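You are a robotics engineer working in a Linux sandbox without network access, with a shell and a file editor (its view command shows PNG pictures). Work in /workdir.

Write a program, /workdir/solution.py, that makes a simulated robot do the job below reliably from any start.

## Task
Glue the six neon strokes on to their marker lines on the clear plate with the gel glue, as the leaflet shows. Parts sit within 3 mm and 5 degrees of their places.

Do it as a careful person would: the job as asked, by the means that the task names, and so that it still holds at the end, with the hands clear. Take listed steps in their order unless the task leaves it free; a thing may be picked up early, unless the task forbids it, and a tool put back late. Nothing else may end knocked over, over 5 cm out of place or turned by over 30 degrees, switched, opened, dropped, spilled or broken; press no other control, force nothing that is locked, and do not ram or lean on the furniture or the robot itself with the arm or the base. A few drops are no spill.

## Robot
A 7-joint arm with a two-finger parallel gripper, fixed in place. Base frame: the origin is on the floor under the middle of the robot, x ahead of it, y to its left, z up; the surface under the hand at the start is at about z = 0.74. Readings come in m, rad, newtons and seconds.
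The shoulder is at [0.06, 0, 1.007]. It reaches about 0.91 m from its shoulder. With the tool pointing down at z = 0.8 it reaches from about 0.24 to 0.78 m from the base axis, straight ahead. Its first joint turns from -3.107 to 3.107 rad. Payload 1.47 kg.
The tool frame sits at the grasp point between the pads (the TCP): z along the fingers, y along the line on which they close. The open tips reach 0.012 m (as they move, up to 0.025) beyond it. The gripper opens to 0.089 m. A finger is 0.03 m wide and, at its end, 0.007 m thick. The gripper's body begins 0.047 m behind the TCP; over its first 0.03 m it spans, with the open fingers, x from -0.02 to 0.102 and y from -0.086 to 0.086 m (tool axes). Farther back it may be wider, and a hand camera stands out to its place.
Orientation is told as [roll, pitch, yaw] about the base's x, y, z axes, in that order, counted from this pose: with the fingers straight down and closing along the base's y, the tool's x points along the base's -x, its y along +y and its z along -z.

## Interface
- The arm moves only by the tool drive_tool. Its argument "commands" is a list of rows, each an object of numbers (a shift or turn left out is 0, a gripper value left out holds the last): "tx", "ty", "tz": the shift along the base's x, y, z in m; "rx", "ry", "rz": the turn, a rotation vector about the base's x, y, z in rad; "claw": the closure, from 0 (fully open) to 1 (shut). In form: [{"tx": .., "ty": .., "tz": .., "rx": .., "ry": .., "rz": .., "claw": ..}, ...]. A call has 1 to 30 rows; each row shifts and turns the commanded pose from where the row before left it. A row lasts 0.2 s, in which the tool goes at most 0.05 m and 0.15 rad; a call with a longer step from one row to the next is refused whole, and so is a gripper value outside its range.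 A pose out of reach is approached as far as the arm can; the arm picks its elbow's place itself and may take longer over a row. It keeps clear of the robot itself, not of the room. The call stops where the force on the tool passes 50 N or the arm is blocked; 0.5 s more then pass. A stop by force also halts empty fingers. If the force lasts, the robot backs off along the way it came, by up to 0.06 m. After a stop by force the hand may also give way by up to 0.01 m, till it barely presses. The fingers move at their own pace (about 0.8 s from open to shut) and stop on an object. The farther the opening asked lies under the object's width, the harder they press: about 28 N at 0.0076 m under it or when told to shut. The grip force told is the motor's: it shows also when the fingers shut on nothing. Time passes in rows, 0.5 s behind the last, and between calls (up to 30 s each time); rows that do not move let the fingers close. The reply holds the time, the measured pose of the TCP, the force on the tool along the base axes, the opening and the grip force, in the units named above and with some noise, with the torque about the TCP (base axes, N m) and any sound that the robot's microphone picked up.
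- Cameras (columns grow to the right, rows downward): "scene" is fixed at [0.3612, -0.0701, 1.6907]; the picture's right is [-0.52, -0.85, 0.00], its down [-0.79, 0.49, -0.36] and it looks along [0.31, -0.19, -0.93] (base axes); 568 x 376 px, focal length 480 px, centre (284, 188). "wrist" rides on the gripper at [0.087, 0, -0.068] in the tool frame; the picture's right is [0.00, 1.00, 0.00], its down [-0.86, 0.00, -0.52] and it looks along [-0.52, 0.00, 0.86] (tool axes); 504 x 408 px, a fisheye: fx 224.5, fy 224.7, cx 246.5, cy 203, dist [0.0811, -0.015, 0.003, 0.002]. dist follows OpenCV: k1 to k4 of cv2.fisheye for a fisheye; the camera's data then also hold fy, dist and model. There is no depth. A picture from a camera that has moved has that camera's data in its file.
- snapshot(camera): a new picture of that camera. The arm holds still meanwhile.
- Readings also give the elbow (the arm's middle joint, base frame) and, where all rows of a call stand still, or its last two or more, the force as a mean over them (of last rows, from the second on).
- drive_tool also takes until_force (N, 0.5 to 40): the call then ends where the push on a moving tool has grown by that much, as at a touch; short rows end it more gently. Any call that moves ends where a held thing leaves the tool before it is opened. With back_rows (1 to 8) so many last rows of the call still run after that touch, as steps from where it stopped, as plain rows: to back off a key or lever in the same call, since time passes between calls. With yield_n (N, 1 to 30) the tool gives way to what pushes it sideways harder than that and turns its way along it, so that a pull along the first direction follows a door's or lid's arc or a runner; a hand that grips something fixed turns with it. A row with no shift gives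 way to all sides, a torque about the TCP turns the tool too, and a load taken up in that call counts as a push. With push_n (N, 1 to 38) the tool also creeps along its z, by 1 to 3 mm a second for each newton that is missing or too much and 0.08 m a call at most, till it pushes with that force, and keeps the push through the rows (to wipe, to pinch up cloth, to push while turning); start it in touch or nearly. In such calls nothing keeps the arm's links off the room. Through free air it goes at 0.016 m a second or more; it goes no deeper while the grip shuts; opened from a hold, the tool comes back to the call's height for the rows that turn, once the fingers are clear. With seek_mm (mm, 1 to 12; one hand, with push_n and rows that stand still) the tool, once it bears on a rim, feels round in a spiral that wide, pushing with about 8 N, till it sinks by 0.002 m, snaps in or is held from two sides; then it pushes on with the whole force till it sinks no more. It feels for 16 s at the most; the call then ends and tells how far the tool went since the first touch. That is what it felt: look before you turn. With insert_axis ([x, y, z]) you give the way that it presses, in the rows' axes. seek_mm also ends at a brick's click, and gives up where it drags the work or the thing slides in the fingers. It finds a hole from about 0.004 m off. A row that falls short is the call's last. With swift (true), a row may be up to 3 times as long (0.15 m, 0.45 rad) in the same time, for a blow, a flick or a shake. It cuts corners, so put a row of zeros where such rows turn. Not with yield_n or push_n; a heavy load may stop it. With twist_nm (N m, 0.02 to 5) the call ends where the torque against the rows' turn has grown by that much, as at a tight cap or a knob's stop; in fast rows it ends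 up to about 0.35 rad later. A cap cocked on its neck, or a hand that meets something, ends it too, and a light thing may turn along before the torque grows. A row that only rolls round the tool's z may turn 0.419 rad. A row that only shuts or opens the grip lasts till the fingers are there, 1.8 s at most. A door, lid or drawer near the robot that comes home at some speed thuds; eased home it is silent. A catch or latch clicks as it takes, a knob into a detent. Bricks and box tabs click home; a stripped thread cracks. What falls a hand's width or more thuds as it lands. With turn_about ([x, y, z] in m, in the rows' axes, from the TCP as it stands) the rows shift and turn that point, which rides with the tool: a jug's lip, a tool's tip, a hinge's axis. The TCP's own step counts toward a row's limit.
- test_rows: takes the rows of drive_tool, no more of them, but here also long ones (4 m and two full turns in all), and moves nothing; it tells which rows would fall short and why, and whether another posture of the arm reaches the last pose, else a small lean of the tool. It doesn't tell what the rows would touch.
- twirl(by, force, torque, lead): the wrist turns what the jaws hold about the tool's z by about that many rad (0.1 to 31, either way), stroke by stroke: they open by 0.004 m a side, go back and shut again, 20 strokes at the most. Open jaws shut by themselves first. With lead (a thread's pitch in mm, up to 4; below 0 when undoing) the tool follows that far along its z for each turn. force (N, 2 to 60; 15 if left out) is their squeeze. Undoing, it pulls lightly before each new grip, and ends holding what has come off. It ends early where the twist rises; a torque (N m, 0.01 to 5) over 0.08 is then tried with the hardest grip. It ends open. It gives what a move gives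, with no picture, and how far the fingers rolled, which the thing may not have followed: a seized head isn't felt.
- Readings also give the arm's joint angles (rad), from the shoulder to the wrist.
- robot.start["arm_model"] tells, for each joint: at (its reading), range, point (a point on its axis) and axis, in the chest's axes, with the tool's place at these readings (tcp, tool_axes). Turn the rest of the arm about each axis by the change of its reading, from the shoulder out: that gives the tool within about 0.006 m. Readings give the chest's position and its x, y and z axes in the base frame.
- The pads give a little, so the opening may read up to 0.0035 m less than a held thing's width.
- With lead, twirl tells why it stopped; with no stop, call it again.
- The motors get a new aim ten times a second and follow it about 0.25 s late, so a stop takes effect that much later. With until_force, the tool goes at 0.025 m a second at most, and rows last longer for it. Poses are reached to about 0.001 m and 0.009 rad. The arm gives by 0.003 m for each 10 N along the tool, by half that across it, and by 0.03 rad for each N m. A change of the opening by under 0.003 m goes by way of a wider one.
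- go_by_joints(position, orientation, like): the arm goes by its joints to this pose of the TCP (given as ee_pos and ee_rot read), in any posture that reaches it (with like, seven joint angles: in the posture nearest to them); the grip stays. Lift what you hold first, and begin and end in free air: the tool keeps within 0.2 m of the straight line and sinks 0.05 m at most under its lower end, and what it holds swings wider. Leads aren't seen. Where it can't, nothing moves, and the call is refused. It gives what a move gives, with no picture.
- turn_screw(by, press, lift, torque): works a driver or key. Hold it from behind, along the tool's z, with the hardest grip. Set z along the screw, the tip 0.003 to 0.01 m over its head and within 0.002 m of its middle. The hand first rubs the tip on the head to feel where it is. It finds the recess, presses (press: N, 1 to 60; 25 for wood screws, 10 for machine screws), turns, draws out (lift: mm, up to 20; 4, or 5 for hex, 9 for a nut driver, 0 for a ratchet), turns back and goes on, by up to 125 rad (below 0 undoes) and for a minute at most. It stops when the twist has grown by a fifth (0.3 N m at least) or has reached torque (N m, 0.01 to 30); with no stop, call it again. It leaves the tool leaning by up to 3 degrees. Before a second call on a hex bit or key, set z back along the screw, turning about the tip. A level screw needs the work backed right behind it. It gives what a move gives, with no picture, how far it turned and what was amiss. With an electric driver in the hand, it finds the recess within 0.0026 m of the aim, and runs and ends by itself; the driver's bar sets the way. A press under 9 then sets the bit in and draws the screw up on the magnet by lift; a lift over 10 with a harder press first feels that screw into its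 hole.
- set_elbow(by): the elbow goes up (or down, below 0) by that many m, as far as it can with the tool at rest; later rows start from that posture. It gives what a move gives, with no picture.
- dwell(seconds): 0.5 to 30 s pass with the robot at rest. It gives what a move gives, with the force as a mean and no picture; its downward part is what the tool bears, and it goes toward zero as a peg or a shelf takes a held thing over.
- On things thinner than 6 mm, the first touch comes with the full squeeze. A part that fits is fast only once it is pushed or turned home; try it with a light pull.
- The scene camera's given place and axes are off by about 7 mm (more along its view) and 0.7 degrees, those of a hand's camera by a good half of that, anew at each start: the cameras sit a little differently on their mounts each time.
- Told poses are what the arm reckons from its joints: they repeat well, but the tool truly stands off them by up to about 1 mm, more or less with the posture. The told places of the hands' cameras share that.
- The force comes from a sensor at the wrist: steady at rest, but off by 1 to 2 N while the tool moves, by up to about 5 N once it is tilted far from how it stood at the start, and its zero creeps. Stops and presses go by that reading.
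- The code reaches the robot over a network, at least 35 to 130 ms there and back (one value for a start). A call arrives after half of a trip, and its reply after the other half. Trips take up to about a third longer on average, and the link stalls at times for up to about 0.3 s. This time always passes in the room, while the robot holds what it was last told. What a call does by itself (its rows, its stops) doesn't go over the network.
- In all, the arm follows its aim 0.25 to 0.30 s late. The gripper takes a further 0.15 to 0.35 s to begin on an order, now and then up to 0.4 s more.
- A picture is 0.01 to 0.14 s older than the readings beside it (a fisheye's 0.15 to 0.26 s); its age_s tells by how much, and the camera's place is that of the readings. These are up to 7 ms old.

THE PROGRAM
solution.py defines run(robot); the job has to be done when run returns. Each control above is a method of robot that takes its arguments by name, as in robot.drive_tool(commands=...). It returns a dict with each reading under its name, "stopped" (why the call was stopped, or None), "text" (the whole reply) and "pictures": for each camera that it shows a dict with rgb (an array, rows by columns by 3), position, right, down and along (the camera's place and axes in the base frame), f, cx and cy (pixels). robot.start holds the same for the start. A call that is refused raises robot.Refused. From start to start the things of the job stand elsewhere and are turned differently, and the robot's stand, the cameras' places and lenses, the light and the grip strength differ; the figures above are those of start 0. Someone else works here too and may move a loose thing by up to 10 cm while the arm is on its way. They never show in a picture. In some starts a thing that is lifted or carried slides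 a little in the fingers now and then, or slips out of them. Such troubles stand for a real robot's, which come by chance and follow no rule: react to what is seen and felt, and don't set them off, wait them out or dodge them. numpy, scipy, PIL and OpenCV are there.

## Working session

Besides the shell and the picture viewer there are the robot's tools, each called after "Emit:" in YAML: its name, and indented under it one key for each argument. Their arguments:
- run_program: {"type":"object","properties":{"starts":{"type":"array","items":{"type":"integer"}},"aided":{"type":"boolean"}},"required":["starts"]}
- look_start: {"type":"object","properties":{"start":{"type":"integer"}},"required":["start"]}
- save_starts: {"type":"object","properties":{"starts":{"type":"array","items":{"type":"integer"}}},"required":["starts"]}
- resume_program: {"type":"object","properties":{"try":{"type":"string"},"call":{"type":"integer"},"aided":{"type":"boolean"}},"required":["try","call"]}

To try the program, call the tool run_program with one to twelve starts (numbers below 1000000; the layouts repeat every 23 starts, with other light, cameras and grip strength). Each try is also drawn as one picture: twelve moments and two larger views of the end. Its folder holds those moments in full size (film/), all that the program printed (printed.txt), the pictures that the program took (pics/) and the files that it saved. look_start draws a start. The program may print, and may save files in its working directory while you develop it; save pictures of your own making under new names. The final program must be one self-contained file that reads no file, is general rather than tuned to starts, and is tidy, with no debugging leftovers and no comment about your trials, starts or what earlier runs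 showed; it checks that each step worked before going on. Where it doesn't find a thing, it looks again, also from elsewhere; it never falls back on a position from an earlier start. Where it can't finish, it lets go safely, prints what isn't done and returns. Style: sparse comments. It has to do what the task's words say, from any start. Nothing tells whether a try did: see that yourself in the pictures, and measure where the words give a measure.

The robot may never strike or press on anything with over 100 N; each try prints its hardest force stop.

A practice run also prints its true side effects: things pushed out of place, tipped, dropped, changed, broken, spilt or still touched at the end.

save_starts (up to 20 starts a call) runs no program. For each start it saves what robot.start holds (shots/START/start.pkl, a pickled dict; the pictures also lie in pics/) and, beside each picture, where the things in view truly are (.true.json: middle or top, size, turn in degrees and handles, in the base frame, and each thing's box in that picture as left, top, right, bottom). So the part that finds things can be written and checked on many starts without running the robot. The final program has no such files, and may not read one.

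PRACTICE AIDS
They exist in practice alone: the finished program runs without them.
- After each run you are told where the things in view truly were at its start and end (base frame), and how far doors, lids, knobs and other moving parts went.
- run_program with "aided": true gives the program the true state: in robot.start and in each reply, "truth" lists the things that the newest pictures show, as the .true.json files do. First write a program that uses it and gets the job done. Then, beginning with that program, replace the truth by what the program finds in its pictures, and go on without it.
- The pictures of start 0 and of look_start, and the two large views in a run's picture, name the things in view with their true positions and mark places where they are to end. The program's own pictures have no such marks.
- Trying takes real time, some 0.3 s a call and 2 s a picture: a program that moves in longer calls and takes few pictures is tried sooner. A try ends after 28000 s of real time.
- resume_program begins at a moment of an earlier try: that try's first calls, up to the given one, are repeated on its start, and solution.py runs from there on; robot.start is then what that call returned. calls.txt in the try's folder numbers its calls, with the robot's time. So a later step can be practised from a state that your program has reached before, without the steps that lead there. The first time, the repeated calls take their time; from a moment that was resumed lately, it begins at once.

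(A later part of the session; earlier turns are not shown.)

```bash
cd /workdir; cat src/50_arm.py src/60_room.py
```

```text
# ---------------------------------------------------------------- the arm

def spare_reach(T):
    """How much the arm could still stretch at this tool pose."""
    flange = T[..., :3, 3] - 0.247 * T[..., :3, 2] - SHOULDER
    along = (flange * T[..., :3, 2]).sum(-1)
    across = np.sqrt(np.maximum(norm(flange) ** 2 - along ** 2, 0))
    return 0.649 - np.hypot(along, across - 0.076)


def to_polar(T):
    """Radius, bearing, height, tilt (two parts) and winding of a tool pose, about the first joint.

    The last joint can't wind through 0, where the camera points at the robot."""
    b = bearing(T[:3, 3])
    R = turn("z", -b) @ T[:3, :3] @ DOWN
    tilt = np.cross(UP, R[:, 2])
    tilt *= np.arccos(np.clip(R[2, 2], -1, 1)) / (norm(tilt) + 1e-12)
    winding = yaw_of(Rotation.from_rotvec(-tilt).as_matrix() @ R) % (2 * np.pi)
    return np.array([norm(T[:2, 3] - SHOULDER[:2]), b, T[2, 3], tilt[0], tilt[1], winding])


def from_polar(v):
    position = [SHOULDER[0] + v[0] * np.cos(v[1]), SHOULDER[1] + v[0] * np.sin(v[1]), v[2]]
    tilt = Rotation.from_rotvec([v[3], v[4], 0]).as_matrix()
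    return pose(position, turn("z", v[1]) @ tilt @ turn("z", v[5]) @ DOWN)


def within_reach(T, spare=0.012):
    for _ in range(60):
        if spare_reach(T) >= spare:
            break
        T = shifted(T, -4 * MM * outward(T[:3, 3]))
    return T


def sweep(start, end, height, pull):
    """Poses from one polar pose to another, raised to height and pulled towards the robot between."""
    span = np.abs(end - start)
    n = int(np.ceil(max(np.hypot(span[0], span[1] * max(start[0], end[0])) / 0.04,
                        (abs(end[5] + end[1] - start[5] - start[1]) + norm(span[3:5])) / 0.125, 1)))
    poses = []
    for share in np.linspace(0, 1, n + 1):
        v = start + share * (end - start)
        v[0] = min(v[0], max(max(start[0], end[0]) - pull, 0.4))
        v[2] = max(v[2], height)
        poses.append(within_reach(from_polar(v)))
    return poses


def change(A, B):
    return np.r_[B[:3, 3] - A[:3, 3], Rotation.from_matrix(B[:3, :3] @ A[:3, :3].T).as_rotvec()]


def in_steps(poses, step):
    """The way through these poses, cut into steps that fit a row."""
    way = poses[:1]
    for A, B in zip(poses, poses[1:]):
        d = change(A, B)
        n = int(np.ceil(max(norm(d[:3]) / step, norm(d[3:]) / 0.14) - 1e-6))
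        way += [pose(A[:3, 3] + d[:3] * k / n, Rotation.from_rotvec(d[3:] * k / n).as_matrix() @ A[:3, :3])
                for k in range(1, n + 1)]
    return way


def rows_for(poses):
    return [dict(zip(("tx", "ty", "tz", "rx", "ry", "rz"), change(A, B).tolist())) for A, B in zip(poses, poses[1:])]


def claw(opening):
    return float(np.clip(1 - opening / MAX_OPENING, 0, 1))


class Arm:
    def __init__(self, robot):
        self.robot = robot
        self.reading = robot.start
        self.aim = self.tool
        self.mounts = {"wrist": np.zeros(6), "scene": np.zeros(6)}
        self.on_hand = inverse(self.tool) @ told_place(robot.start["pictures"]["wrist"])

    @property
    def tool(self):
        return pose(self.reading["ee_pos"], turn("xyz", self.reading["ee_rot"]) @ DOWN)

    @property
    def opening(self):
        return self.reading["opening"]

    @property
    def time(self):
        return self.reading["time_s"]

    @property
    def polar(self):
        v = to_polar(self.aim)
        v[5] += 2 * np.pi * np.round((np.pi - self.reading["joint angles"][6] - v[5]) / (2 * np.pi))
        return v

    def view(self, picture, camera):
        told = self.tool @ self.on_hand if camera == "wrist" else told_place(picture)
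        return View(picture, told, self.mounts[camera])

    def look(self, camera="wrist"):
        return dbg_look(self, camera)  # dbg
        return self.view(self.robot.snapshot(camera=camera)["pictures"][camera], camera)

    def wait(self, seconds):
        self.reading = self.robot.dwell(seconds=seconds)
        return np.array(self.reading["mean force"])

    def follow(self, poses, step=0.045, opening=None, rest=0, **options):
        """Drive through the poses, then rest for some rows; tells whether the arm got there."""
        rows = rows_for(in_steps([self.aim] + poses, step)) + [{"tz": 0.0} for _ in range(rest)] or [{"tz": 0.0}]
        if opening is not None:
            rows[0]["claw"] = claw(opening)
        self.aim = poses[-1]
        for k in range(0, len(rows), 30):
            self.reading = self.robot.drive_tool(commands=rows[k:k + 30], **options)
            if self.reading["stopped"]:
                break
        off = change(self.aim, self.tool)
        failed = bool(self.reading["stopped"]) or norm(off[:3]) > 4 * MM or norm(off[3:]) > 0.03
        if failed:
            self.aim = self.tool if norm(off[3:]) > 0.03 else shifted(self.aim, off[:3])
        return not failed

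    def move(self, poses, step=0.045, **options):
        if self.follow(poses, step, **options):
            return
        nearly = not self.reading["stopped"] and norm((poses[-1] - self.tool)[:3, 3]) < 0.015
        if not (nearly and self.follow(poses[-1:], step, rest=1)):
            raise Trouble(f"the arm did not get there ({self.reading['stopped'] or 'out of reach'})")

    def rise(self, height, **options):
        self.move([shifted(self.aim, height * UP)], 0.02, **options)

    def raised(self, height):
        """The aim, raised by as much of this height as the arm can reach."""
        return next((T for T in (shifted(self.aim, h * UP) for h in np.arange(height, 0, -4 * MM))
                     if spare_reach(T) > 0.008), self.aim)

    def feel(self, goal, force=2.0, step=2.5 * MM):
        """Go gently towards the goal; tells whether something was touched."""
        return not self.follow([goal], step, until_force=force)

    def seek_down(self):
        """Feel round on a rim for the hole."""
        self.reading = self.robot.drive_tool(commands=[{"tz": 0.0}] * 3, push_n=5, seek_mm=5, insert_axis=[0, 0, -1])
        self.aim = self.tool

    def refold(self, T):
        """Go by the joints into the plain posture, elbow up."""
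        v = to_polar(T)
        self.reading = self.robot.go_by_joints(
            position=T[:3, 3].tolist(), like=[v[1], 0.2, 0.0, 1.8, 0.0, 1.1, np.pi - v[5]],
            orientation=Rotation.from_matrix(T[:3, :3] @ DOWN).as_euler("xyz").tolist())
        self.aim = self.tool

    def can_follow(self, poses):
        picks = [self.aim] + poses[::-1][::len(poses) // 30 + 1][::-1]
        return "fall short" not in self.robot.test_rows(commands=rows_for(picks))["text"]

    def settle(self, point, goal):
        """Trim the aim until this point of the tool frame stands at the goal."""
        for _ in range(2):
            error = goal - apply(self.tool, point)
            if norm(error) < 0.7 * MM:
                break
            self.move([shifted(self.aim, 0.8 * error)])

    def fingers(self, opening):
        self.reading = self.robot.drive_tool(commands=[{"claw": claw(opening)}])
# ---------------------------------------------------------------- the room and the hand in it

PLATE_HALF = np.array([0.112, 0.117])
HOLDER_WALL, HOLDER_FOOT = 22 * MM, 42 * MM
CLUTTER_HEIGHT = 30 * MM
FINGER_HALF = 15 * MM


def finger_reach(opening):
    return 0.025 - 0.013 * (max(opening - 0.015, 0) / (MAX_OPENING - 0.015)) ** 2


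def box_points(x, y, z, step):
    sides = [np.linspace(a, b, int(np.ceil((b - a) / step)) + 1) for a, b in (x, y, z)]
    p = np.stack(np.meshgrid(*sides), axis=-1).reshape(-1, 3)
    return p[np.any((p == p.min(0)) | (p == p.max(0)), axis=1)]


@lru_cache
def hand_points(opening):
    half, tip = opening / 2, finger_reach(opening)
    wing = max(0.065, half + 0.044)
    finger = np.vstack([box_points((-FINGER_HALF, FINGER_HALF), (half, half + 0.0065), (0, tip), 5 * MM),
                        box_points((-0.01, 0.01), (half, half + 0.013), (-0.012, tip - 0.011), 7 * MM),
                        box_points((-0.018, 0.018), (half, half + 0.02), (-0.042, -0.012), 0.015)])
    return np.vstack([finger, finger * [1, -1, 1],
                      box_points((-0.02, 0.02), (-wing, wing), (-0.077, -0.044), 0.012),
                      box_points((-0.035, 0.035), (-0.068, 0.068), (-0.12, -0.077), 0.02),
                      box_points((0.02, 0.104), (-0.03, 0.03), (-0.1, -0.047), 0.02),
                      box_points((-0.055, 0.055), (-0.055, 0.055), (-0.32, -0.12), 0.04)])


class Room:
    """What stands where. things holds the poses of the strokes and of whatever has fallen."""

    def __init__(self, plate, holder, leaflets, bare):
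        self.plate, self.holder, self.leaflets = plate, holder, leaflets
        self.things = {}
        self.bottle_home = True
        self.bare = bare
        self.to_clutter = None

    @property
    def table(self):
        return self.plate[2, 3] - PLATE_RISE

    def with_thing(self, shape, T):
        room = copy(self)
        room.things = {**self.things, shape: T}
        return room

    def others(self, shape):
        return [(s, T) for s, T in self.things.items() if s.name != shape.name]

    def forget(self, shape):
        self.things = dict(self.others(shape))

    def by_the_plate(self, points, margin=0.0):
        return np.all(np.abs(apply(inverse(self.plate), points)[..., :2]) < PLATE_HALF + margin, axis=-1)

    def flat_on_table(self, shape):
        foot = apply(self.things[shape], shape.hull)
        return np.abs(foot[:, 2] - self.table).max() < 3 * MM and not self.by_the_plate(foot).any()

    def note_clutter(self):
        """Whatever is neither bare table nor one of the known things counts as low clutter."""
        grid = area_grid(CELL, self.table)
        known = self.by_the_plate(grid, CELL) | (norm(grid[..., :2] - self.holder[:2, 3]) < HOLDER_FOOT + 8 * MM)
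        for shape, T in self.things.items():
            known |= shape.offsets(apply(inverse(T), grid)[..., :2])[0] < shape.half + 8 * MM
        self.bare |= known
        clutter = cv2.morphologyEx((~self.bare).astype(np.uint8), cv2.MORPH_OPEN, np.ones((3, 3), np.uint8))
        self.to_clutter = (cv2.distanceTransform(1 - clutter, cv2.DIST_L2, 5) - 1) * CELL

    def clearance(self, points, ignore=()):
        """The least room between these points and anything, beyond a margin that suits that thing."""
        h = points[:, 2] - self.table
        gaps = [h.min() - 1.2 * MM]
        for leaflet in self.leaflets:
            p = apply(inverse(leaflet), points)
            face = (h * LEAFLET_SLOPE - p[:, 0]) / np.hypot(1, LEAFLET_SLOPE)
            gaps.append(np.max([face - 5 * MM, np.abs(p[:, 1]) - LEAFLET_WIDTH / 2 - 0.03,
                                h - LEAFLET_HEIGHT - 0.01], axis=0).min())
        aside = norm(points[:, :2] - self.holder[:2, 3])
        gaps.append(np.maximum(aside - HOLDER_WALL, h - HOLDER_FLOOR - HOLDER_DEPTH - 2 * MM).min())
        gaps.append(np.maximum(aside - HOLDER_FOOT, h - 8 * MM).min())
        if self.bottle_home and BOTTLE not in ignore:
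            gaps.append(np.maximum(aside - 0.021, h - HOLDER_FLOOR - BOTTLE.TOP - 8 * MM).min())
        low, h = points[h < 0.06], h[h < 0.06]
        if len(low):
            outside = (np.abs(apply(inverse(self.plate), low)[:, :2]) - PLATE_HALF).max(1)
            gaps.append(np.maximum(outside, h - PLATE_RISE - 1.5 * MM).min())
            cells = ((low[:, :2] - AREA_LOW) / CELL).T
            gaps.append(np.maximum(map_coordinates(self.to_clutter, cells, order=1), h - CLUTTER_HEIGHT).min())
            for shape, T in self.things.items():
                p = apply(inverse(T), low)
                p = p[norm(p) < 0.1]
                if shape not in ignore and len(p):
                    aside, beyond = shape.offsets(p[:, :2])
                    gaps.append(np.max([aside - shape.half, beyond, p[:, 2] - shape.height], axis=0).min() - 1.5 * MM)
        return min(gaps)

    def allows(self, T, opening, ignore=(), rise=0.0, leeway=0.0):
        """Whether the hand can stand at T, and go straight up from there by rise."""
        top = shifted(T, rise * UP)
        if min(spare_reach(T), spare_reach(top)) < 0.012 or not 0.25 < to_polar(T)[5] < 2 * np.pi - 0.25:
            return False
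        return all(self.clearance(apply(P, hand_points(opening)), ignore) >= -leeway for P in (T, top))


# ---------------------------------------------------------------- choosing grips

LEANS = (0, 0.15, 0.3, 0.45, 0.6, -0.15, -0.3, -0.45, -0.6)
ROLLS = (0.15, -0.15, 0.3, -0.3, 0.4, -0.4, 0.5, -0.5)
LIFT, TURNING_ROOM = 0.04, 0.036
BOTTLE_GRIP_HEIGHT, BOTTLE_LIFT = 0.084, 0.06


class Grip:
    """A way to hold a shape. Rolled, the hand takes it from the side and tips it part of the way into line."""

    def __init__(self, shape, rank, flip, lean, roll=0.0):
        place, self.width = shape.holds[rank]
        self.shape, self.roll = shape, roll
        self.spread, self.slack = self.width + (0.009 if roll else 0.014), self.width + 0.005
        tip, slant, band = finger_reach(self.width), abs(lean), 5 * MM
        ahead = min(band / max(np.tan(slant), 1e-6), 2 * FINGER_HALF / np.cos(slant) - band * np.tan(slant))
        corner = -np.copysign((ahead - band * np.tan(slant)) / 2, lean)
        rise = min(shape.tip_rise, (4 - min(slant / 0.3, 1)) * MM)
        lowest = np.array([np.copysign(FINGER_HALF, lean), 0, tip])
        self.place = place @ flat_pose(0, 0, 0, flip)
        self.upright = hand((corner, 0, rise), 0, lean) @ pose(-lowest)
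        self.cost = 0.25 * rank + 2.5 * slant + 6 * abs(roll)

    def rolled(self, T, roll, opening):
        if not roll:
            return T @ self.place @ self.upright
        middle = self.shape.height / 2 * UP
        tool = pose(middle, turn("x", roll)) @ pose(-middle) @ self.upright
        sunk = min(apply(tool, hand_points(opening))[:, 2].min() - 1.5 * MM, 0)
        return T @ self.place @ shifted(tool, -sunk * UP)

    def taking(self, T):
        return self.rolled(T, self.roll, self.spread)

    def holding(self, T):
        """The tool's pose when it holds the shape standing at T."""
        return self.rolled(T, 0.65 * self.roll, self.slack)

    def can_take(self, room, T, leeway=0.0):
        return room.allows(self.taking(T), self.spread, [self.shape] if self.roll else [], LIFT, leeway)

    def can_leave(self, room, T):
        return room.allows(self.holding(T), self.slack, [self.shape], LIFT)


def grips(shape, leans=LEANS, rolls=(0.0,)):
    return sorted((Grip(shape, rank, flip, lean, roll) for rank in range(len(shape.holds))
                   for flip in (0, np.pi) for lean in leans for roll in rolls), key=lambda grip: grip.cost)


def placing_ways(room, stroke):
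    """Each grip and home with which the stroke can be stood on its line, the best first."""
    T = room.things.get(stroke, room.plate)

    def cost(way):
        grip, home = way
        return grip.cost + 0.12 * abs(to_polar(grip.taking(T))[5] - to_polar(grip.holding(room.plate @ home))[5])

    return sorted(((grip, home) for grip in grips(stroke) for home in stroke.homes
                   if grip.can_leave(room, room.plate @ home)), key=cost)


def free_spots(room, shape, near):
    """Bare places on the table in easy reach, the nearest first."""
    b = bearing(room.plate[:3, 3])
    spots = [from_polar([r, b + a, room.table, 0, 0, 1])[:3, 3]
             for r in np.arange(0.38, 0.65, 0.04) for a in np.arange(-1.04, 1.05, 0.08)]
    reach = norm(shape.spine).max() + 0.035
    disc = at_height(np.vstack([arc((0, 0), r, np.arange(0, 6.28, 0.2)) for r in np.arange(0, reach, 0.008)]), 4 * MM)
    spots.sort(key=lambda p: norm(p - near) + norm(p - room.plate[:3, 3]))
    return (p for p in spots if room.clearance(p + disc, [shape]) > 0)


def resting_place(room, shape, wanted, can_leave, near):
    """A pose on the table where the shape can be left and then taken with a wanted grip; None if there is none."""
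    for spot in islice(free_spots(room, shape, near), 8):
        for yaw in np.radians([0, 30, -30, 60, -60, 90, -90, 120, -120, 150, -150, 180]):
            T = pose(spot, room.plate[:3, :3] @ turn("z", yaw))
            if can_leave(T) and (not wanted or any(g.can_take(room.with_thing(shape, T), T) for g in wanted)):
                return T
    return None


def staging_way(room, shape, wanted):
    """A grip that takes the shape as it lies, and a better place to leave it."""
    T, choice = room.things[shape], grips(shape, rolls=(0.0, *ROLLS) if shape.height >= HEIGHT else (0.0,))
    for leeway in (0, 3 * MM, 7 * MM):
        for grip in islice((g for g in choice if g.can_take(room, T, leeway)), 4):
            rest = resting_place(room, shape, wanted, lambda R: grip.can_leave(room, R), T[:3, 3])
            if rest is not None:
                return grip, rest
    raise Trouble(f"the {shape.name} lies where the hand cannot take it")


def on_end(grip, spot):
    """A fallen stroke's pose on its cut end, and tool poses that go round it from its edges to its walls."""
    fallen, axis = grip.shape, pose((0, 0, HALF_WIDTH))
    yaw = bearing(spot) + np.pi - grip.place[0, 0] * np.pi / 4
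    T = pose(spot + fallen.length / 2 * UP, turn("z", yaw) @ turn("y", np.pi / 2) @ grip.place[:3, :3].T)
    return T @ inverse(axis), [T @ pose((0, -2.5 * MM * share, 0), turn("x", -share * np.pi / 2))
                               @ grip.taking(inverse(axis)) for share in np.linspace(0, 1, 13)]


def upending_ways(room, fallen):
    """Each grip and spot with which a fallen stroke can be stood on end and taken anew."""
    spots = (p for p in free_spots(room, fallen, room.things[fallen][:3, 3]) if norm(p[:2] - SHOULDER[:2]) > 0.49)
    for spot in islice(spots, 12):
        ways = [(grip, spot) for grip in grips(fallen, [0.6])
                if all(room.allows(P, TURNING_ROOM, [fallen], LIFT) for P in on_end(grip, spot)[1][::6])]
        if len(ways) > 1:
            return ways[:2]
    raise Trouble(f"there is no room to stand the {fallen.name} up")


def uprighting_ways(room):
    """Each grip on the fallen bottle, and winding, with which it can be turned upright into its holder."""
    fallen = FALLEN[BOTTLE]
    return [(grip, winding) for grip in (Grip(fallen, 3, np.pi, lean) for lean in (-0.75, -0.65, -0.55))
            for winding in (0.3, -0.3, 0.6, -0.6)
            if room.allows(grip.holding(bottle_at(room.holder[:3, 3], winding) @ inverse(fallen.upright)), 0.05,
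                           [fallen], BOTTLE_LIFT)]


def bottle_ways(room, dots):
    """Hand poses, in the bottle's frame, and windings that reach the holder and all these dots."""
    for lean in np.arange(0.4, 0.95, 0.05):
        grip = hand((0, 0, BOTTLE_GRIP_HEIGHT), 0, lean)
        for winding in (0.3, -0.3, 0.6, -0.6):
            if all(room.allows(bottle_at(p, winding) @ grip, 0.05, [BOTTLE], rise)
                   for p, rise in [(room.holder[:3, 3], BOTTLE_LIFT)] + [(p, LIFT) for p in dots]):
                yield grip, winding


def bottle_at(tip, winding):
    return flat_pose(*tip, bearing(tip) + winding)
```

```bash
cd /workdir; cat src/70_job.py
```

```text
# ---------------------------------------------------------------- the job

WET_TIME, FETCH_TIME, SET_TIME = 56.0, 15.0, 16.5
HOVER, HOP = 0.06, 7 * MM
PRESSED = 0.7 * MM  # by how much a gentle touch reads low
# winding, lean, and the hand's place from the plate: ahead, to the left, up
WIDE_VIEWS = [(0.3, 0.0, -0.17, -0.17, 0.25), (0.3, 0.0, -0.17, 0.19, 0.25), (0.3, 0.3, -0.03, 0.28, 0.22),
              (0.3, 0.3, -0.03, 0.0, 0.22), (0.3, 0.3, -0.05, -0.26, 0.22)]
CLOSE_VIEWS = [(0.4, 0.35, -0.03, -0.01, 0.12), (0.4, -0.2, 0.02, 0.01, 0.09), (2.0, 0.0, -0.01, 0.02, 0.09),
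               (3.3, 0.0, -0.03, 0.0, 0.11), (4.6, 0.0, 0.0, -0.02, 0.09)]


def viewpoint(plate, winding, lean, *offset):
    p = plate[:3, 3] + offset
    return within_reach(hand(p, bearing(p) + winding, lean))


def offset_between(A, B):
    d = change(A, B)
    return norm(d[:3]), norm(d[3:])


class Job:
    def __init__(self, robot):
        self.arm = Arm(robot)
        self.room = None
        self.glued = {}
        self.held = None
        self.in_hand = None
        self.width = 0.0
        self.winding = 0.0
        self.dry_at = 0.0
        self.dot_rounds = dict.fromkeys(STROKES, 0)

    @property
    def loose(self):
        return [s for s in STROKES if s not in self.glued]

    # ------------------------------------------------------------ getting about

    def route(self, goal, opening):
        """The lowest clear way to the goal."""
        points, least = hand_points(round(max(opening, self.arm.opening), 3)), 0.065
        if self.held:
            hull = apply(self.in_hand, self.held.hull)
            points = np.vstack([points, hull])
            least = 0.07 - min((hull @ T[2, :3]).min() for T in (self.arm.aim, goal))
        for height, pull in ((0, 0), (0.1, 0), (0.1, 0.05), (0.15, 0.03), (0.15, 0.09), (0.22, 0.16)):
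            across = sweep(self.arm.polar, to_polar(goal), self.room.table + max(height, least), pull)
            way = in_steps([self.arm.aim, *across, goal], 0.045)
            gaps = [self.room.clearance(apply(T, points), [self.held]) for T in way]
            ends = np.minimum(gaps[0] + 2 * MM * np.arange(len(way)), gaps[-1] + 2 * MM * np.arange(len(way))[::-1])
            if np.all(gaps >= np.minimum(ends, 8 * MM) - 1e-6):
                break
        return way

    def travel(self, goal, opening=None):
        way = self.route(goal, opening or 0)
        if not self.arm.can_follow(way):
            dbg("cannot follow", self.arm.reading["joint angles"])  # dbg
            self.refold(to_polar(goal))
            way = self.route(goal, opening or 0)
        self.arm.move(way, opening=opening, rest=1)

    def refold(self, towards):
        """Go up and back, and from there by the joints into the plain posture."""
        here = self.arm.polar
        high = np.array([0.45, here[1], 1.0, 0, 0, np.clip(here[5], 0.3, 2 * np.pi - 0.3)])
        self.arm.follow(self.route(from_polar(high), 0))
        high[[1, 5]] = towards[[1, 5]]
        self.arm.refold(from_polar(high))

    def pictures(self, plate, places):
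        views = []
        for place in places:
            goal = viewpoint(plate, *place)
            if self.room:
                self.travel(goal, 0.0)
            else:
                self.arm.move(sweep(self.arm.polar, to_polar(goal), 0.9, 0) + [goal], opening=0.0, rest=2)
            views.append(self.arm.look())
        return views

    # ------------------------------------------------------------ looking round

    def spot_plate(self):
        arm = self.arm
        spots = [spot_plate(arm.view(p, name)) for name, p in arm.robot.start["pictures"].items()]
        for b in (0.0, 0.6, -0.6):
            if max(spots)[0] > 0.6:
                break
            arm.refold(from_polar([0.45, b, 1.05, 0, 0, 0.4]))
            arm.wait(0.5)
            spots += [spot_plate(arm.look(name)) for name in arm.mounts]
        score, x, y, yaw = max(spots)
        if score < 0.5:
            raise Trouble("the marked plate is not to be seen")
        return flat_pose(x, y, TABLE_Z + PLATE_RISE, yaw)

    def feel_level(self, plate):
        """The plate's height, by a touch of the shut fingers on a bare part of it."""
        spot = apply(plate, (0.065, -0.045, finger_reach(0) + 8 * MM))
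        goal = hand(spot, bearing(spot) + 4.6)
        self.arm.move(sweep(self.arm.polar, to_polar(goal), spot[2] + 0.03, 0) + [goal], rest=1)
        if not self.arm.feel(shifted(goal, -0.02 * UP), step=1.5 * MM):
            raise Trouble("the plate was not felt")
        force = self.arm.wait(0.5)
        level = self.arm.tool[2, 3] - finger_reach(0) + PRESSED
        dbg("level", round(level, 4), "fit", round(plate[2, 3], 4), force)  # dbg
        self.arm.rise(0.07)
        return level

    def survey(self):
        plate = self.spot_plate()
        self.arm.refold(from_polar([0.42, bearing(plate[:3, 3]), 1.0, 0, 0, 0.3]))
        views = self.pictures(plate, WIDE_VIEWS + CLOSE_VIEWS)
        plate = calibrate(views, plate, False)
        plate[2, 3] = self.feel_level(plate)
        plate = calibrate(views, plate, True)
        holder = find_holder(views, plate[2, 3] - PLATE_RISE + HOLDER_FLOOR)
        if holder is None:
            raise Trouble("the glue bottle is not to be seen")
        self.room = Room(plate, holder, find_leaflets(views, plate), bare_table(views))
        self.find_strokes(views, STROKES)
        dbg_survey(self, views)  # dbg

    def find_strokes(self, views, strokes):
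        for stroke in strokes:
            T = find(stroke, views, self.room.table)
            if T is not None:
                self.room.forget(stroke)
                self.room.things[stroke] = T
        self.room.note_clutter()

    def examine(self, thing, place):
        """Look closely from four sides; gives the shape that the thing shows there, or None."""
        room, views = self.room, []
        for winding in (0.5, 2.0, 4.3, 5.8)[::1 if self.arm.polar[5] < np.pi else -1]:
            goal = hand(at_height(place[:2], room.table + 0.085), bearing(place) + winding) @ pose((-0.015, 0, 0))
            for _ in range(25):
                if not room.allows(goal, 0.08):
                    goal = shifted(goal, 0.01 * (UP / 3 - outward(place)))
            self.travel(goal, 0.08)
            views.append(self.arm.look())
        room.forget(thing)
        shape, T = make_out(thing, views, room) or (None, None)
        if shape:
            room.things[shape] = T
        return shape

    def locate(self, thing):
        """The shape that the thing shows now; the table is looked over if its place is not known."""
        room = self.room
        shape = next((s for s in room.things if s.name == thing.name), None)
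        for turn_by, aside in ((0, 0), (0.5, 0.07), (-0.6, -0.07)):
            if shape:
                break
            views = self.pictures(room.plate, [(w + turn_by, lean, x, y + aside, z) for w, lean, x, y, z in WIDE_VIEWS])
            self.find_strokes(views, [s for s in self.loose if s is not thing and FALLEN.get(s) not in room.things])
            if thing is BOTTLE and find(BOTTLE_IN_HOLDER, views, room.holder[2, 3]) is not None:
                return BOTTLE_IN_HOLDER
            T = rough_pose(FALLEN.get(thing, thing), views, room)
            shape = T is not None and self.examine(thing, T[:3, 3])
        if not shape:
            raise Trouble(f"the {thing.name} is not to be seen")
        return shape

    def trim_plate(self, view):
        plate, marks = track_plate(view, self.room.plate, self.loose)
        dbg("plate", marks, show(inverse(self.room.plate) @ plate)[[0, 1, 5]])  # dbg
        if marks >= 8:
            self.room.plate = plate
            self.room.things.update({stroke: plate @ place for stroke, place in self.glued.items()})

    # ------------------------------------------------------------ holding things

    def grasp(self, thing, width, meant, T):
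        """Close on the thing at T; the hand was meant to stand at meant, and the pads centre what they close on."""
        self.arm.fingers(0.0)
        if not -4 * MM < self.arm.opening - width < 3 * MM:
            self.arm.fingers(width + 0.012)
            raise Trouble(f"the fingers did not close on the {thing.name}")
        missed = (inverse(meant) @ self.arm.tool)[:3, 3] * [1, 0, 1]
        self.held, self.in_hand, self.width = thing, shifted(inverse(meant) @ T, -missed), width

    def release(self, opening):
        self.arm.fingers(opening)
        self.held = None

    @property
    def held_at(self):
        return self.arm.tool @ self.in_hand

    def still_holding(self):
        if self.arm.opening < self.width - 4.5 * MM:
            self.held = None
        return self.held is not None

    def confirm_hold(self):
        name = self.held.name
        if not self.still_holding():
            raise Trouble(f"the {name} slipped out of the fingers")

    def look_at_held(self):
        self.confirm_hold()
        return self.arm.look()

    def hover(self, grip):
        """Go over the shape and see just where it is; tells whether the grip still suits."""
        room, shape = self.room, grip.shape
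        T = room.things[shape]
        self.travel(within_reach(shifted(grip.taking(T), HOVER * UP)), grip.spread)
        view = self.arm.look()
        score, seen = refit(shape, [view], T, ON_LEVEL, room.others(shape))
        dbg("over", shape.name, round(score, 2), show(inverse(T) @ seen)[[0, 1, 5]], dbg_err(shape, seen), "cost", round(grip.cost, 2))  # dbg
        if score < (0.75 if room.flat_on_table(shape) and shape in STROKES else 0.45):
            room.forget(shape)
            self.find_strokes([view], [shape] if shape in STROKES else [])
            return False
        room.things[shape] = seen
        distance, angle = offset_between(T, seen)
        return distance < 3 * MM and angle < 0.05 or distance < 0.01 and angle < 0.15 and grip.can_take(room, seen)

    def holds_fast(self, width):
        """Pull lightly at what stands between the fingers: if glued, it brings the plate's weight with it."""
        arm, start, opening = self.arm, self.arm.aim, self.arm.opening
        free = arm.wait(0.5)[2]
        arm.fingers(width - 3 * MM)
        for height in (3 * MM, 8 * MM):
            arm.follow([shifted(start, height * UP)])
            pull = free - arm.wait(0.5)[2]
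            dbg("pull", round(pull, 2), arm.opening)  # dbg
            if pull > 1.0:
                break
        arm.feel(start, force=6, step=4 * MM)
        arm.fingers(opening)
        return pull > 1.0

    def take(self, grip):
        arm, room, shape = self.arm, self.room, grip.shape
        T = room.things[shape]
        goal = grip.taking(T)
        near = shifted(goal, shape.height * UP)
        arm.move([shifted(goal, LIFT * UP), near], 0.02)
        arm.settle((0, 0, 0), near[:3, 3])
        arm.feel(shifted(arm.aim, -shape.height * UP), force=3, step=4 * MM)
        if arm.tool[2, 3] - goal[2, 3] > max(4 * MM, shape.height / 2 - 5 * MM):
            room.forget(shape)
            raise Trouble(f"the fingers met something at the {shape.name}")
        if room.by_the_plate(apply(T, shape.hull)).any() and self.holds_fast(grip.width):
            raise Stuck(f"the {shape.name} has stuck to the plate where it fell")
        self.grasp(shape, grip.width, goal, goal @ inverse(grip.holding(T)) @ T)
        dbg("took", show(inverse(goal) @ arm.tool), arm.reading["wrist_force"])  # dbg
        room.forget(shape)
        arm.rise(LIFT)

    def carry(self, T):
        """Bring the held thing over T; gives a picture."""
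        self.travel(within_reach(shifted(T @ inverse(self.in_hand), HOVER * UP)))
        return self.look_at_held()

    def lower(self, T, force=10.0, depth=0.7 * MM):
        """Press the held thing down at T, which also levels it; gives how much too high the hand stays."""
        arm, goal = self.arm, T @ inverse(self.in_hand)
        arm.move([shifted(goal, LIFT * UP)], 0.02)
        if not arm.feel(shifted(goal, 6 * MM * UP), force, 5 * MM) and self.still_holding():
            arm.settle(self.in_hand[:3, 3], T[:3, 3] + 6 * MM * UP)
            arm.feel(shifted(arm.aim, (goal[2, 3] - depth - arm.tool[2, 3]) * UP), force)
        dbg("down", show(inverse(T) @ self.held_at), arm.reading["wrist_force"])  # dbg
        self.confirm_hold()
        return arm.tool[2, 3] - goal[2, 3]

    def leave(self, T):
        self.room.things[self.held] = T
        self.release(self.width + 0.005)

    def set_aside(self, T):
        self.carry(T)
        if self.lower(T) > 5 * MM:
            # Held loosely, it gives in the fingers.
            self.arm.fingers(self.width - 1.5 * MM)
            self.arm.feel(T @ inverse(self.in_hand), force=15, step=4 * MM)
        self.leave(T)
        self.arm.rise(LIFT)

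    def lay_aside(self):
        room, shape = self.room, self.held

        def can_leave(T):
            return room.allows(T @ inverse(self.in_hand), round(self.width + 0.005, 3), [shape], LIFT)

        wanted = [grip for grip, _ in placing_ways(room, shape)] if shape in STROKES else []
        for grips_after in (wanted, []):
            rest = resting_place(room, shape, grips_after, can_leave, self.arm.tool[:3, 3])
            if rest is not None:
                return self.set_aside(rest)
        raise Trouble(f"there is no room to put the {shape.name} down")

    def ready_way(self, shape, ways):
        """Hover over the shape with the first of these grips that can take it. If none can, it is laid
        somewhere better; then, or if it is not as expected, None is given."""
        room, T = self.room, self.room.things[shape]
        way = next((way for way in ways if room.flat_on_table(shape) and way[0].can_take(room, T)), None)
        if way:
            return way if self.hover(way[0]) else None
        grip, rest = staging_way(room, shape, [way[0] for way in ways])
        if self.hover(grip):
            self.take(grip)
            self.set_aside(rest)
            if shape not in STROKES:
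                self.examine(shape.thing, rest[:3, 3])
        return None

    # ------------------------------------------------------------ the glue

    def check_bottle(self):
        """Look how the bottle sits in the fingers; gives the picture."""
        view, start, pinch = self.look_at_held(), self.held_at, pinch_of(BOTTLE, self.in_hand)
        score, T = 0.0, start
        for sag, spread in ((0, SAGGED), (0.012, SAGGED), (0.024, SAGGED), (0.036, SAGGED), (0, SWUNG), (0.02, SWUNG)):
            if score < 0.75:
                fit = refit(BOTTLE, [view], start @ pose(-sag * UP), spread, pivot=pinch)
                score, T = max((score, T), fit, key=lambda f: f[0])
        dbg("hold", BOTTLE.name, round(score, 2), show(inverse(start) @ T), round(self.arm.opening, 4), "old", dbg_err(BOTTLE, start), "new", dbg_err(BOTTLE, T))  # dbg
        if score > 0.5 and norm((T - start)[:3, 3]) > 3.5 * MM:
            self.in_hand = inverse(self.arm.tool) @ T
        return view

    def take_bottle(self, grip, winding):
        arm, room = self.arm, self.room
        standing = bottle_at(room.holder[:3, 3], winding)
        goal = standing @ grip
        self.travel(goal @ pose((0, 0, -HOVER)), 0.05)
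        score, seen = refit(BOTTLE_IN_HOLDER, [arm.look()], room.holder, UPRIGHT)
        dbg("holder", round(score, 2), show(inverse(room.holder) @ seen)[:2], dbg_err(BOTTLE, room.holder))  # dbg
        if score < 0.6:
            room.bottle_home = False
            raise Trouble("the glue bottle is not in its holder")
        arm.move([goal], 0.02)
        arm.settle((0, 0, 0), goal[:3, 3])
        self.grasp(BOTTLE, 2 * BOTTLE.RADIUS, goal, standing)
        self.winding, room.bottle_home = winding, False
        dbg("gripped", show(inverse(goal) @ arm.tool), arm.reading["wrist_force"])  # dbg
        arm.move([arm.raised(BOTTLE_LIFT + 0.025)], 0.02, rest=1)
        self.check_bottle()
        short = room.holder[2, 3] + BOTTLE_LIFT - self.held_at[2, 3]
        if short > 4 * MM:
            arm.rise(short)

    def nozzle_at(self, tip):
        return bottle_at(tip, self.winding) @ inverse(self.in_hand)

    def return_bottle(self):
        arm, floor = self.arm, self.room.holder[:3, 3]

        def short():
            return self.held_at[2, 3] - floor[2]

        for _ in range(3):
            self.travel(within_reach(self.nozzle_at(floor + (BOTTLE_LIFT + 0.02) * UP), 0.008))
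            self.check_bottle()
            arm.move([self.nozzle_at(floor + h * UP) for h in (BOTTLE_LIFT, 0.024)], 0.02)
            arm.settle(self.in_hand[:3, 3], floor + 0.024 * UP)
            arm.feel(shifted(arm.aim, -0.028 * UP), force=3, step=5 * MM)
            dbg("returned", show(inverse(pose(floor)) @ self.held_at)[:3], arm.reading["wrist_force"])  # dbg
            if 0.011 < short() < 0.022:
                arm.seek_down()
                dbg("sought", show(inverse(pose(floor)) @ self.held_at)[:3], arm.reading["stopped"])  # dbg
            if short() < 8 * MM:
                self.release(0.05)
                self.room.bottle_home = True
                arm.move([arm.aim @ pose((0, 0, -HOVER))], 0.03)
                return
            arm.rise(BOTTLE_LIFT - short())
        raise Trouble("the bottle did not go into its holder")

    def dab(self, dot):
        """Touch the nozzle to this spot from just above it; gives the time of the touch."""
        arm = self.arm
        if self.held_at[2, 3] - dot[2] < 2 * HOP or not arm.feel(self.nozzle_at(dot + HOP * UP), step=5 * MM):
            arm.settle(self.in_hand[:3, 3], dot + HOP * UP)
            if not arm.feel(shifted(arm.aim, -2 * HOP * UP)):
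                raise Trouble("the nozzle did not touch the plate")
        dbg("dot", show(inverse(pose(dot)) @ self.held_at)[:3], arm.reading["wrist_force"])  # dbg
        self.confirm_hold()
        sag = self.held_at[2, 3] + PRESSED - dot[2]
        if abs(sag) > 1.5 * MM:
            self.in_hand = self.in_hand @ pose(-sag * UP)
        return arm.time

    def dot_glue(self, stroke, next_winding):
        """Dot the stroke's line and put the bottle back; gives the time of the first dot."""
        arm, room = self.arm, self.room
        runs = stroke.dots + (0, 7, -7)[self.dot_rounds[stroke] % 3] * MM

        def line(s, height=0.0):
            return apply(room.plate @ stroke.home, at_height(stroke.along(s)[0], height))

        grip, winding = min(islice(bottle_ways(room, line(runs)), 4), default=(None, None),
                            key=lambda way: abs(way[1] % (2 * np.pi) - next_winding) + 10 * abs(way[1]))
        if grip is None:
            raise Trouble("the glue bottle is out of reach")
        self.take_bottle(grip, winding)
        self.travel(self.nozzle_at(line(runs[0], LIFT)))
        self.trim_plate(self.check_bottle())
        self.dot_rounds[stroke] += 1
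        first = self.dab(line(runs[0]))
        for a, b in zip(runs, runs[1:]):
            arm.move([self.nozzle_at(p) for p in line(np.linspace(a, b, int((b - a) / 0.02) + 2), HOP)], rest=1)
            self.dab(line(b))
        arm.move([arm.raised(LIFT), within_reach(self.nozzle_at(line(runs, LIFT).mean(0)))], 0.025, rest=1)
        view = self.check_bottle()
        seen = sum(dot_shows(view, room.plate, stroke, s) for s in runs)
        dbg("dots seen", seen, "of", len(runs))  # dbg
        self.return_bottle()
        if seen < len(runs) - 1:
            raise Trouble("the glue dots do not show on the line")
        return first

    def retrieve_bottle(self):
        """Find the dropped bottle and stand it in its holder again."""
        for _ in range(5):
            fallen = self.locate(BOTTLE)
            if fallen is BOTTLE_IN_HOLDER:
                self.room.bottle_home = True
                return
            way = self.ready_way(fallen, uprighting_ways(self.room))
            if way:
                grip, self.winding = way
                self.take(grip)
                self.held, self.in_hand = BOTTLE, self.in_hand @ fallen.upright
                return self.return_bottle()
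        raise Trouble("the glue bottle could not be picked up")

    # ------------------------------------------------------------ the strokes

    def stand_up(self, grip, spot):
        """Stand a fallen stroke on its cut end, take it anew by its walls and set it on its foot."""
        arm, fallen = self.arm, grip.shape
        T, way_round = on_end(grip, spot)
        self.take(grip)
        self.carry(T)
        if abs(self.lower(T, force=1.5, depth=4 * MM)) > 5 * MM:
            raise Trouble(f"the {fallen.name} would not stand on its end")
        self.release(TURNING_ROOM)
        arm.move(way_round, 0.02, rest=1)
        arm.settle((0, 0, 0), way_round[-1][:3, 3])
        arm.look()  # dbg
        self.grasp(fallen.thing, 2 * HALF_WIDTH, way_round[-1], T @ fallen.upright)
        arm.rise(LIFT)
        self.lay_aside()

    def lay_ready(self, stroke):
        """Hover over the stroke, standing ready; gives a grip and the home that it can be taken to."""
        for _ in range(10):
            shape = self.locate(stroke)
            way = self.ready_way(shape, (placing_ways if shape is stroke else upending_ways)(self.room, shape))
            if way and shape is stroke:
                return way
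            if way:
                self.stand_up(*way)
        raise Trouble(f"the {stroke.name} could not be laid ready")

    def mount(self, stroke):
        arm, room = self.arm, self.room
        if abs(arm.reading["joint angles"][2]) > 0.5:
            self.refold(arm.polar)
        grip, home = self.lay_ready(stroke)
        if arm.time > self.dry_at - FETCH_TIME:
            self.dry_at = self.dot_glue(stroke, arm.polar[5]) + WET_TIME
            grip, home = self.lay_ready(stroke)
        if arm.time > self.dry_at - FETCH_TIME:
            raise Trouble("the glue is too old")
        self.take(grip)
        view = self.carry(room.plate @ home)
        self.trim_plate(view)
        area = mismatch(stroke, view, self.held_at, room.others(stroke))
        dbg("carry", stroke.name, area, round(self.arm.opening, 4), dbg_err(stroke, self.held_at))  # dbg
        dbg("glue age", round(arm.time - self.dry_at + WET_TIME, 1))  # dbg
        if area > (100 if stroke.straight else 1200):
            raise Trouble(f"the {stroke.name} has slid in the fingers")
        self.dry_at = 0.0
        if self.lower(room.plate @ home) > 0.012:
            arm.rise(LIFT)
            raise Trouble(f"the {stroke.name} met something above the plate")
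        self.leave(room.plate @ home)
        view = arm.look()
        self.trim_plate(view)
        dbg("off", dbg_true(stroke))  # dbg
        arm.wait(SET_TIME)
        if not self.holds_fast(grip.width):
            raise Trouble(f"the {stroke.name} did not stick")
        self.glued[stroke] = home

    # ------------------------------------------------------------ the whole job

    def tidy_up(self):
        """Put away whatever is held, lift the hand clear and see that the bottle is in its holder."""
        arm = self.arm
        if self.held:
            arm.wait(1.0)
        if self.still_holding():
            self.return_bottle() if self.held is BOTTLE else self.lay_aside()
        arm.follow([arm.raised(self.room.table + 0.09 - arm.aim[2, 3])], 0.02)
        if not self.room.bottle_home:
            self.retrieve_bottle()

    def work(self):
        self.survey()
        for stroke in STROKES:
            dbg("====", stroke.name)  # dbg
            for tries_left in range(7, -1, -1):
                try:
                    self.tidy_up()
                    self.mount(stroke)
                    break
                except Trouble as trouble:
                    dbg("TROUBLE", trouble, "|", self.arm.reading["text"][-200:].replace("\n", " "))  # dbg
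                    self.arm.look()  # dbg
                    self.arm.look("scene")  # dbg
                    if isinstance(trouble, Stuck) and stroke in self.room.things:
                        self.glued[stroke] = inverse(self.room.plate) @ self.room.things[stroke]
                        break
                    if not tries_left or isinstance(trouble, Stuck):
                        raise
                    print(f"{trouble}; trying again")
        self.tidy_up()
        self.refold(self.arm.polar)


def run(robot):
    job = Job(robot)
    dbg_start(job)  # dbg
    try:
        job.work()
    except Trouble as trouble:
        print("not done:", trouble)
        job.arm.look()  # dbg
        job.arm.look("scene")  # dbg
    dbg_end(job)  # dbg
```

```bash
cd /workdir; cat dev/dbg.py dev/build.sh dev/sum.py dev/exp_fall.py dev/t42.py
```

```text
import pickle
DBG = dict(log=[], out=[], truth={}, job=None)
TN = dict(zip([s.name for s in STROKES] + ['glue bottle'], ['blue neon vee', 'long blue neon stroke', 'short green neon stroke', 'long green neon stroke', 'orange neon curl', 'pink neon hook', 'gel glue bottle']))
np.set_printoptions(precision=2, suppress=True, linewidth=170)
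def show(T): return np.r_[T[:3, 3] * 1000, np.degrees(Rotation.from_matrix(T[:3, :3]).as_rotvec())].round(1)
def dbg(*a):
    line = f"{DBG['job'].arm.time:6.1f} p{len(DBG['log']) - 1} " + ' '.join(map(str, a))
    DBG['out'].append(line); open('out.txt', 'a').write(line + '\n')
def dbg_start(job): DBG.update(job=job, log=[], out=[], truth={})
def dbg_look(arm, camera):
    r = arm.robot.snapshot(camera=camera); job = DBG['job']
    DBG['truth'] = {t['name']: t for t in r.get('truth') or []}
    DBG['log'].append(dict(cam=camera, pic=r['pictures'][camera], tool=arm.tool, told=arm.view(r['pictures'][camera], camera).told, opening=arm.opening, truth=r.get('truth'), time=arm.time, mount=arm.mounts['wrist'].copy(),
        held=job.held and job.held.name, in_hand=job.in_hand, plate=job.room and job.room.plate, strokes=job.room and {s.name: T for s, T in job.room.things.items()}))
    return arm.view(r['pictures'][camera], camera)
def dbg_err(thing, T):
    t = {t['name']: t for t in DBG['job'].arm.reading.get('truth') or []}.get(TN[thing.name]) and DBG['truth'].get(TN[thing.name]) or DBG['truth'].get(TN[thing.name])
    if not t: return ''
    if isinstance(thing, Fallen): return f"err {((apply(T @ thing.upright, (0, 0, .0485 if thing.thing is BOTTLE else .008)) - t['centre']) * 1000).round(1)} tilt {t['tilt']}"
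    if thing is BOTTLE: return f"err {((apply(T, (0, 0, .0485)) - t['centre']) * 1000).round(1)} tilt {t['tilt']}"
    k = thing.skin([0.0])[:, :2]; c = apply(T, np.r_[(k.min(0) + k.max(0)) / 2, .008])
    dy = np.degrees(wrap(yaw_of(T) - np.radians(t['yaw']))); dy = (dy + 90) % 180 - 90 if thing.straight else dy
    return f"err {((c - t['centre']) * 1000).round(1)} {dy:.0f} tilt {t['tilt']}"
def dbg_survey(job, views):
    dbg('survey', show(job.room.plate), 'found', len(job.room.things), 'leaflets', [show(l)[[0, 1, 5]].tolist() for l in job.room.leaflets], 'mount', job.arm.mounts['wrist'] * 1000)
def dbg_end(job):
    pickle.dump(DBG['log'], open('log.pkl', 'wb'))
def dbg_true(stroke):
    t, p = DBG['truth'].get(TN[stroke.name]), DBG['truth'].get('marked clear plate')
    if not t or not p: return ''
    k = stroke.skin([0.0])[:, :2]; c = apply(flat_pose(*p['centre'], np.radians(p['yaw'])) @ stroke.home, np.r_[(k.min(0) + k.max(0)) / 2, .01])
    return f"TRUE {((t['centre'] - c) * 1000).round(1)} {t['yaw'] - p['yaw']} tilt {t['tilt']}"
#!/bin/bash
# build.sh [final | extra.py ...]
cd /workdir
python3 - "$@" <<'P'
import sys,glob
final=sys.argv[1:]==['final']
files=sorted(glob.glob('src/*.py'))+([] if final else ['dev/dbg.py']+sys.argv[1:])
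text='\n\n\n'.join(open(f).read().strip('\n') for f in files)+'\n'
if final: text=''.join(l for l in text.splitlines(True) if not l.rstrip().endswith('# dbg'))
open('solution.py','w').write(text)
P
python3 -c "exec(open('/workdir/solution.py').read())"
import sys,glob,re
for d in sorted(glob.glob(f'/workdir/runs/{int(sys.argv[1]):03d}_*'),key=lambda d:int(d.split('start')[1])):
    if len(sys.argv)>2 and d.split('start')[1] not in sys.argv[2:]: continue
    print('#',d.split('/')[-1]); row=''; n=0
    for l in open(d+'/out.txt'):
        l=l.rstrip(); w=l.split()
        if len(w)<3 or not w[1].startswith('p'): continue
        k=w[2]; odd=False
        if k=='====':
            if row: print(row)
            row='  '+' '.join(w[3:5])[:10].ljust(11)
        elif k=='glue': row+=f' age {w[4]}'
        elif k=='off': row+=' '+re.sub(r' +',' ',l[l.index('off')+4:])
        elif k=='pull': row+=f' pull {w[3]}'
        elif k=='level': print('  level',w[3],w[5])
        elif k=='hold':
            e=re.search(r'old err \[(.*?)\]',l); m=re.search(r'\[(.*?)\]',l)
            odd=float(w[5])<.7 or abs(float(m[1].split()[2]))>3.4 or (e and max(abs(float(x)) for x in e[1].split())>2.9)
        elif k=='carry':
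            e=re.search(r'err \[(.*?)\]',l); odd=int(re.search(r' (\d+) 0\.',l)[1])>60 or (e and max(abs(float(x)) for x in e[1].split())>2.4)
        elif k=='over': odd=float(re.search(r' (\d\.\d+) \[',l)[1])<.8
        elif k=='stands': odd=float(w[3])<.75
        elif k=='dots': odd=w[4]!=w[6]
        elif k=='survey': odd='found 6' not in l
        elif k=='cannot': row+=' refold'
        elif k=='sought': row+=' sought'
        elif k not in('holder','gripped','plate','dot','returned','took','down'): odd=True
        if odd:
            n+=1
            if n<14: print('    !',re.sub(r' +',' ',l.split('|')[0])[:210])
    print(row)
def close_views(job, place):
    views = []
    for winding in (0.5, 2.0, 4.3, 5.8):
        yaw = bearing(place) + winding
        goal = hand(at_height(place[:2], job.room.table + 0.085) + turn("z", yaw) @ (0.015, 0, 0), yaw)
        for _ in range(25):
            if job.room.allows(goal, 0.08): break
            goal = shifted(goal, (UP / 3 - outward(place)) * 0.01)
        job.travel(goal, 0.08); views.append(job.arm.look())
    return views
def truth_of(job, thing):
    for cam in ('wrist', 'scene'):
        t = [t for t in job.arm.robot.snapshot(camera=cam)['truth'] if t['name'] == TN[thing.name]]
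        if t: return t[0]
def run(robot):
    job = Job(robot); dbg_start(job); job.survey(); arm, room = job.arm, job.room
    rng = np.random.default_rng(int(room.plate[0, 3] * 1e5)); notes = []
    try:
        for s in STROKES[1:4]:
            T = room.strokes[s]
            g = next((g for g in sorted(grips(s), key=lambda g: g.cost) if g.cost == 0 and g.can_take(room, T)), None)
            if g is None: continue
            P = shifted(g.taking(T), 7 * MM * UP); job.travel(shifted(P, 0.04 * UP), 0.03); arm.move([P], 0.02)
            side = P[:3, 1] * rng.choice([-1, 1]); arm.move([shifted(P, side * 0.02)], 0.01); arm.fingers(0.05); arm.rise(0.04)
            t = truth_of(job, s); k = len(DBG['log']); close_views(job, np.array(t['centre']))
            notes.append((s.name, k, side, t)); dbg(s.name, t['tilt'])
        grip, winding = next(bottle_ways(room, [room.plate[:3, 3]]))
        job.take_bottle(grip, winding); share = rng.uniform(0.3, 1.0)
        job.travel(job.nozzle_at(room.holder[:3, 3] * (1 - share) + room.plate[:3, 3] * share + 0.05 * UP)); job.release(0.06); arm.wait(4)
        t = truth_of(job, BOTTLE); k = len(DBG['log']); close_views(job, np.array(t['centre'])); notes.append((BOTTLE.name, k, None, t))
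        job.pictures(room.plate, WIDE_VIEWS)
    except Trouble as e: print(e)
    pickle.dump((notes, room.table), open('notes.pkl', 'wb')); dbg_end(job)
__name__='x'; exec(open('/workdir/dev/t39.py').read())
import types
for d,s,ls,side,t,table in fallcases():
    V=[l['v'] for l in ls]; t0=time.time()
    room=Room(ls[0]['plate'],None,[],np.ones(area_grid(CELL,0).shape[:2],bool)); room.things={BYNAME[k]:T for k,T in ls[0]['strokes'].items()}
    dbg=lambda *a: print(*a,end=' ')
    shape,T=make_out(s,V,room)
    ok=T[:3,1]@side>0 if side is not None else T[:2,0]@(T[:2,3]-t['centre'][:2])<0
    print(d,s.name[:9],type(shape).__name__,ok,round(time.time()-t0,1))
```

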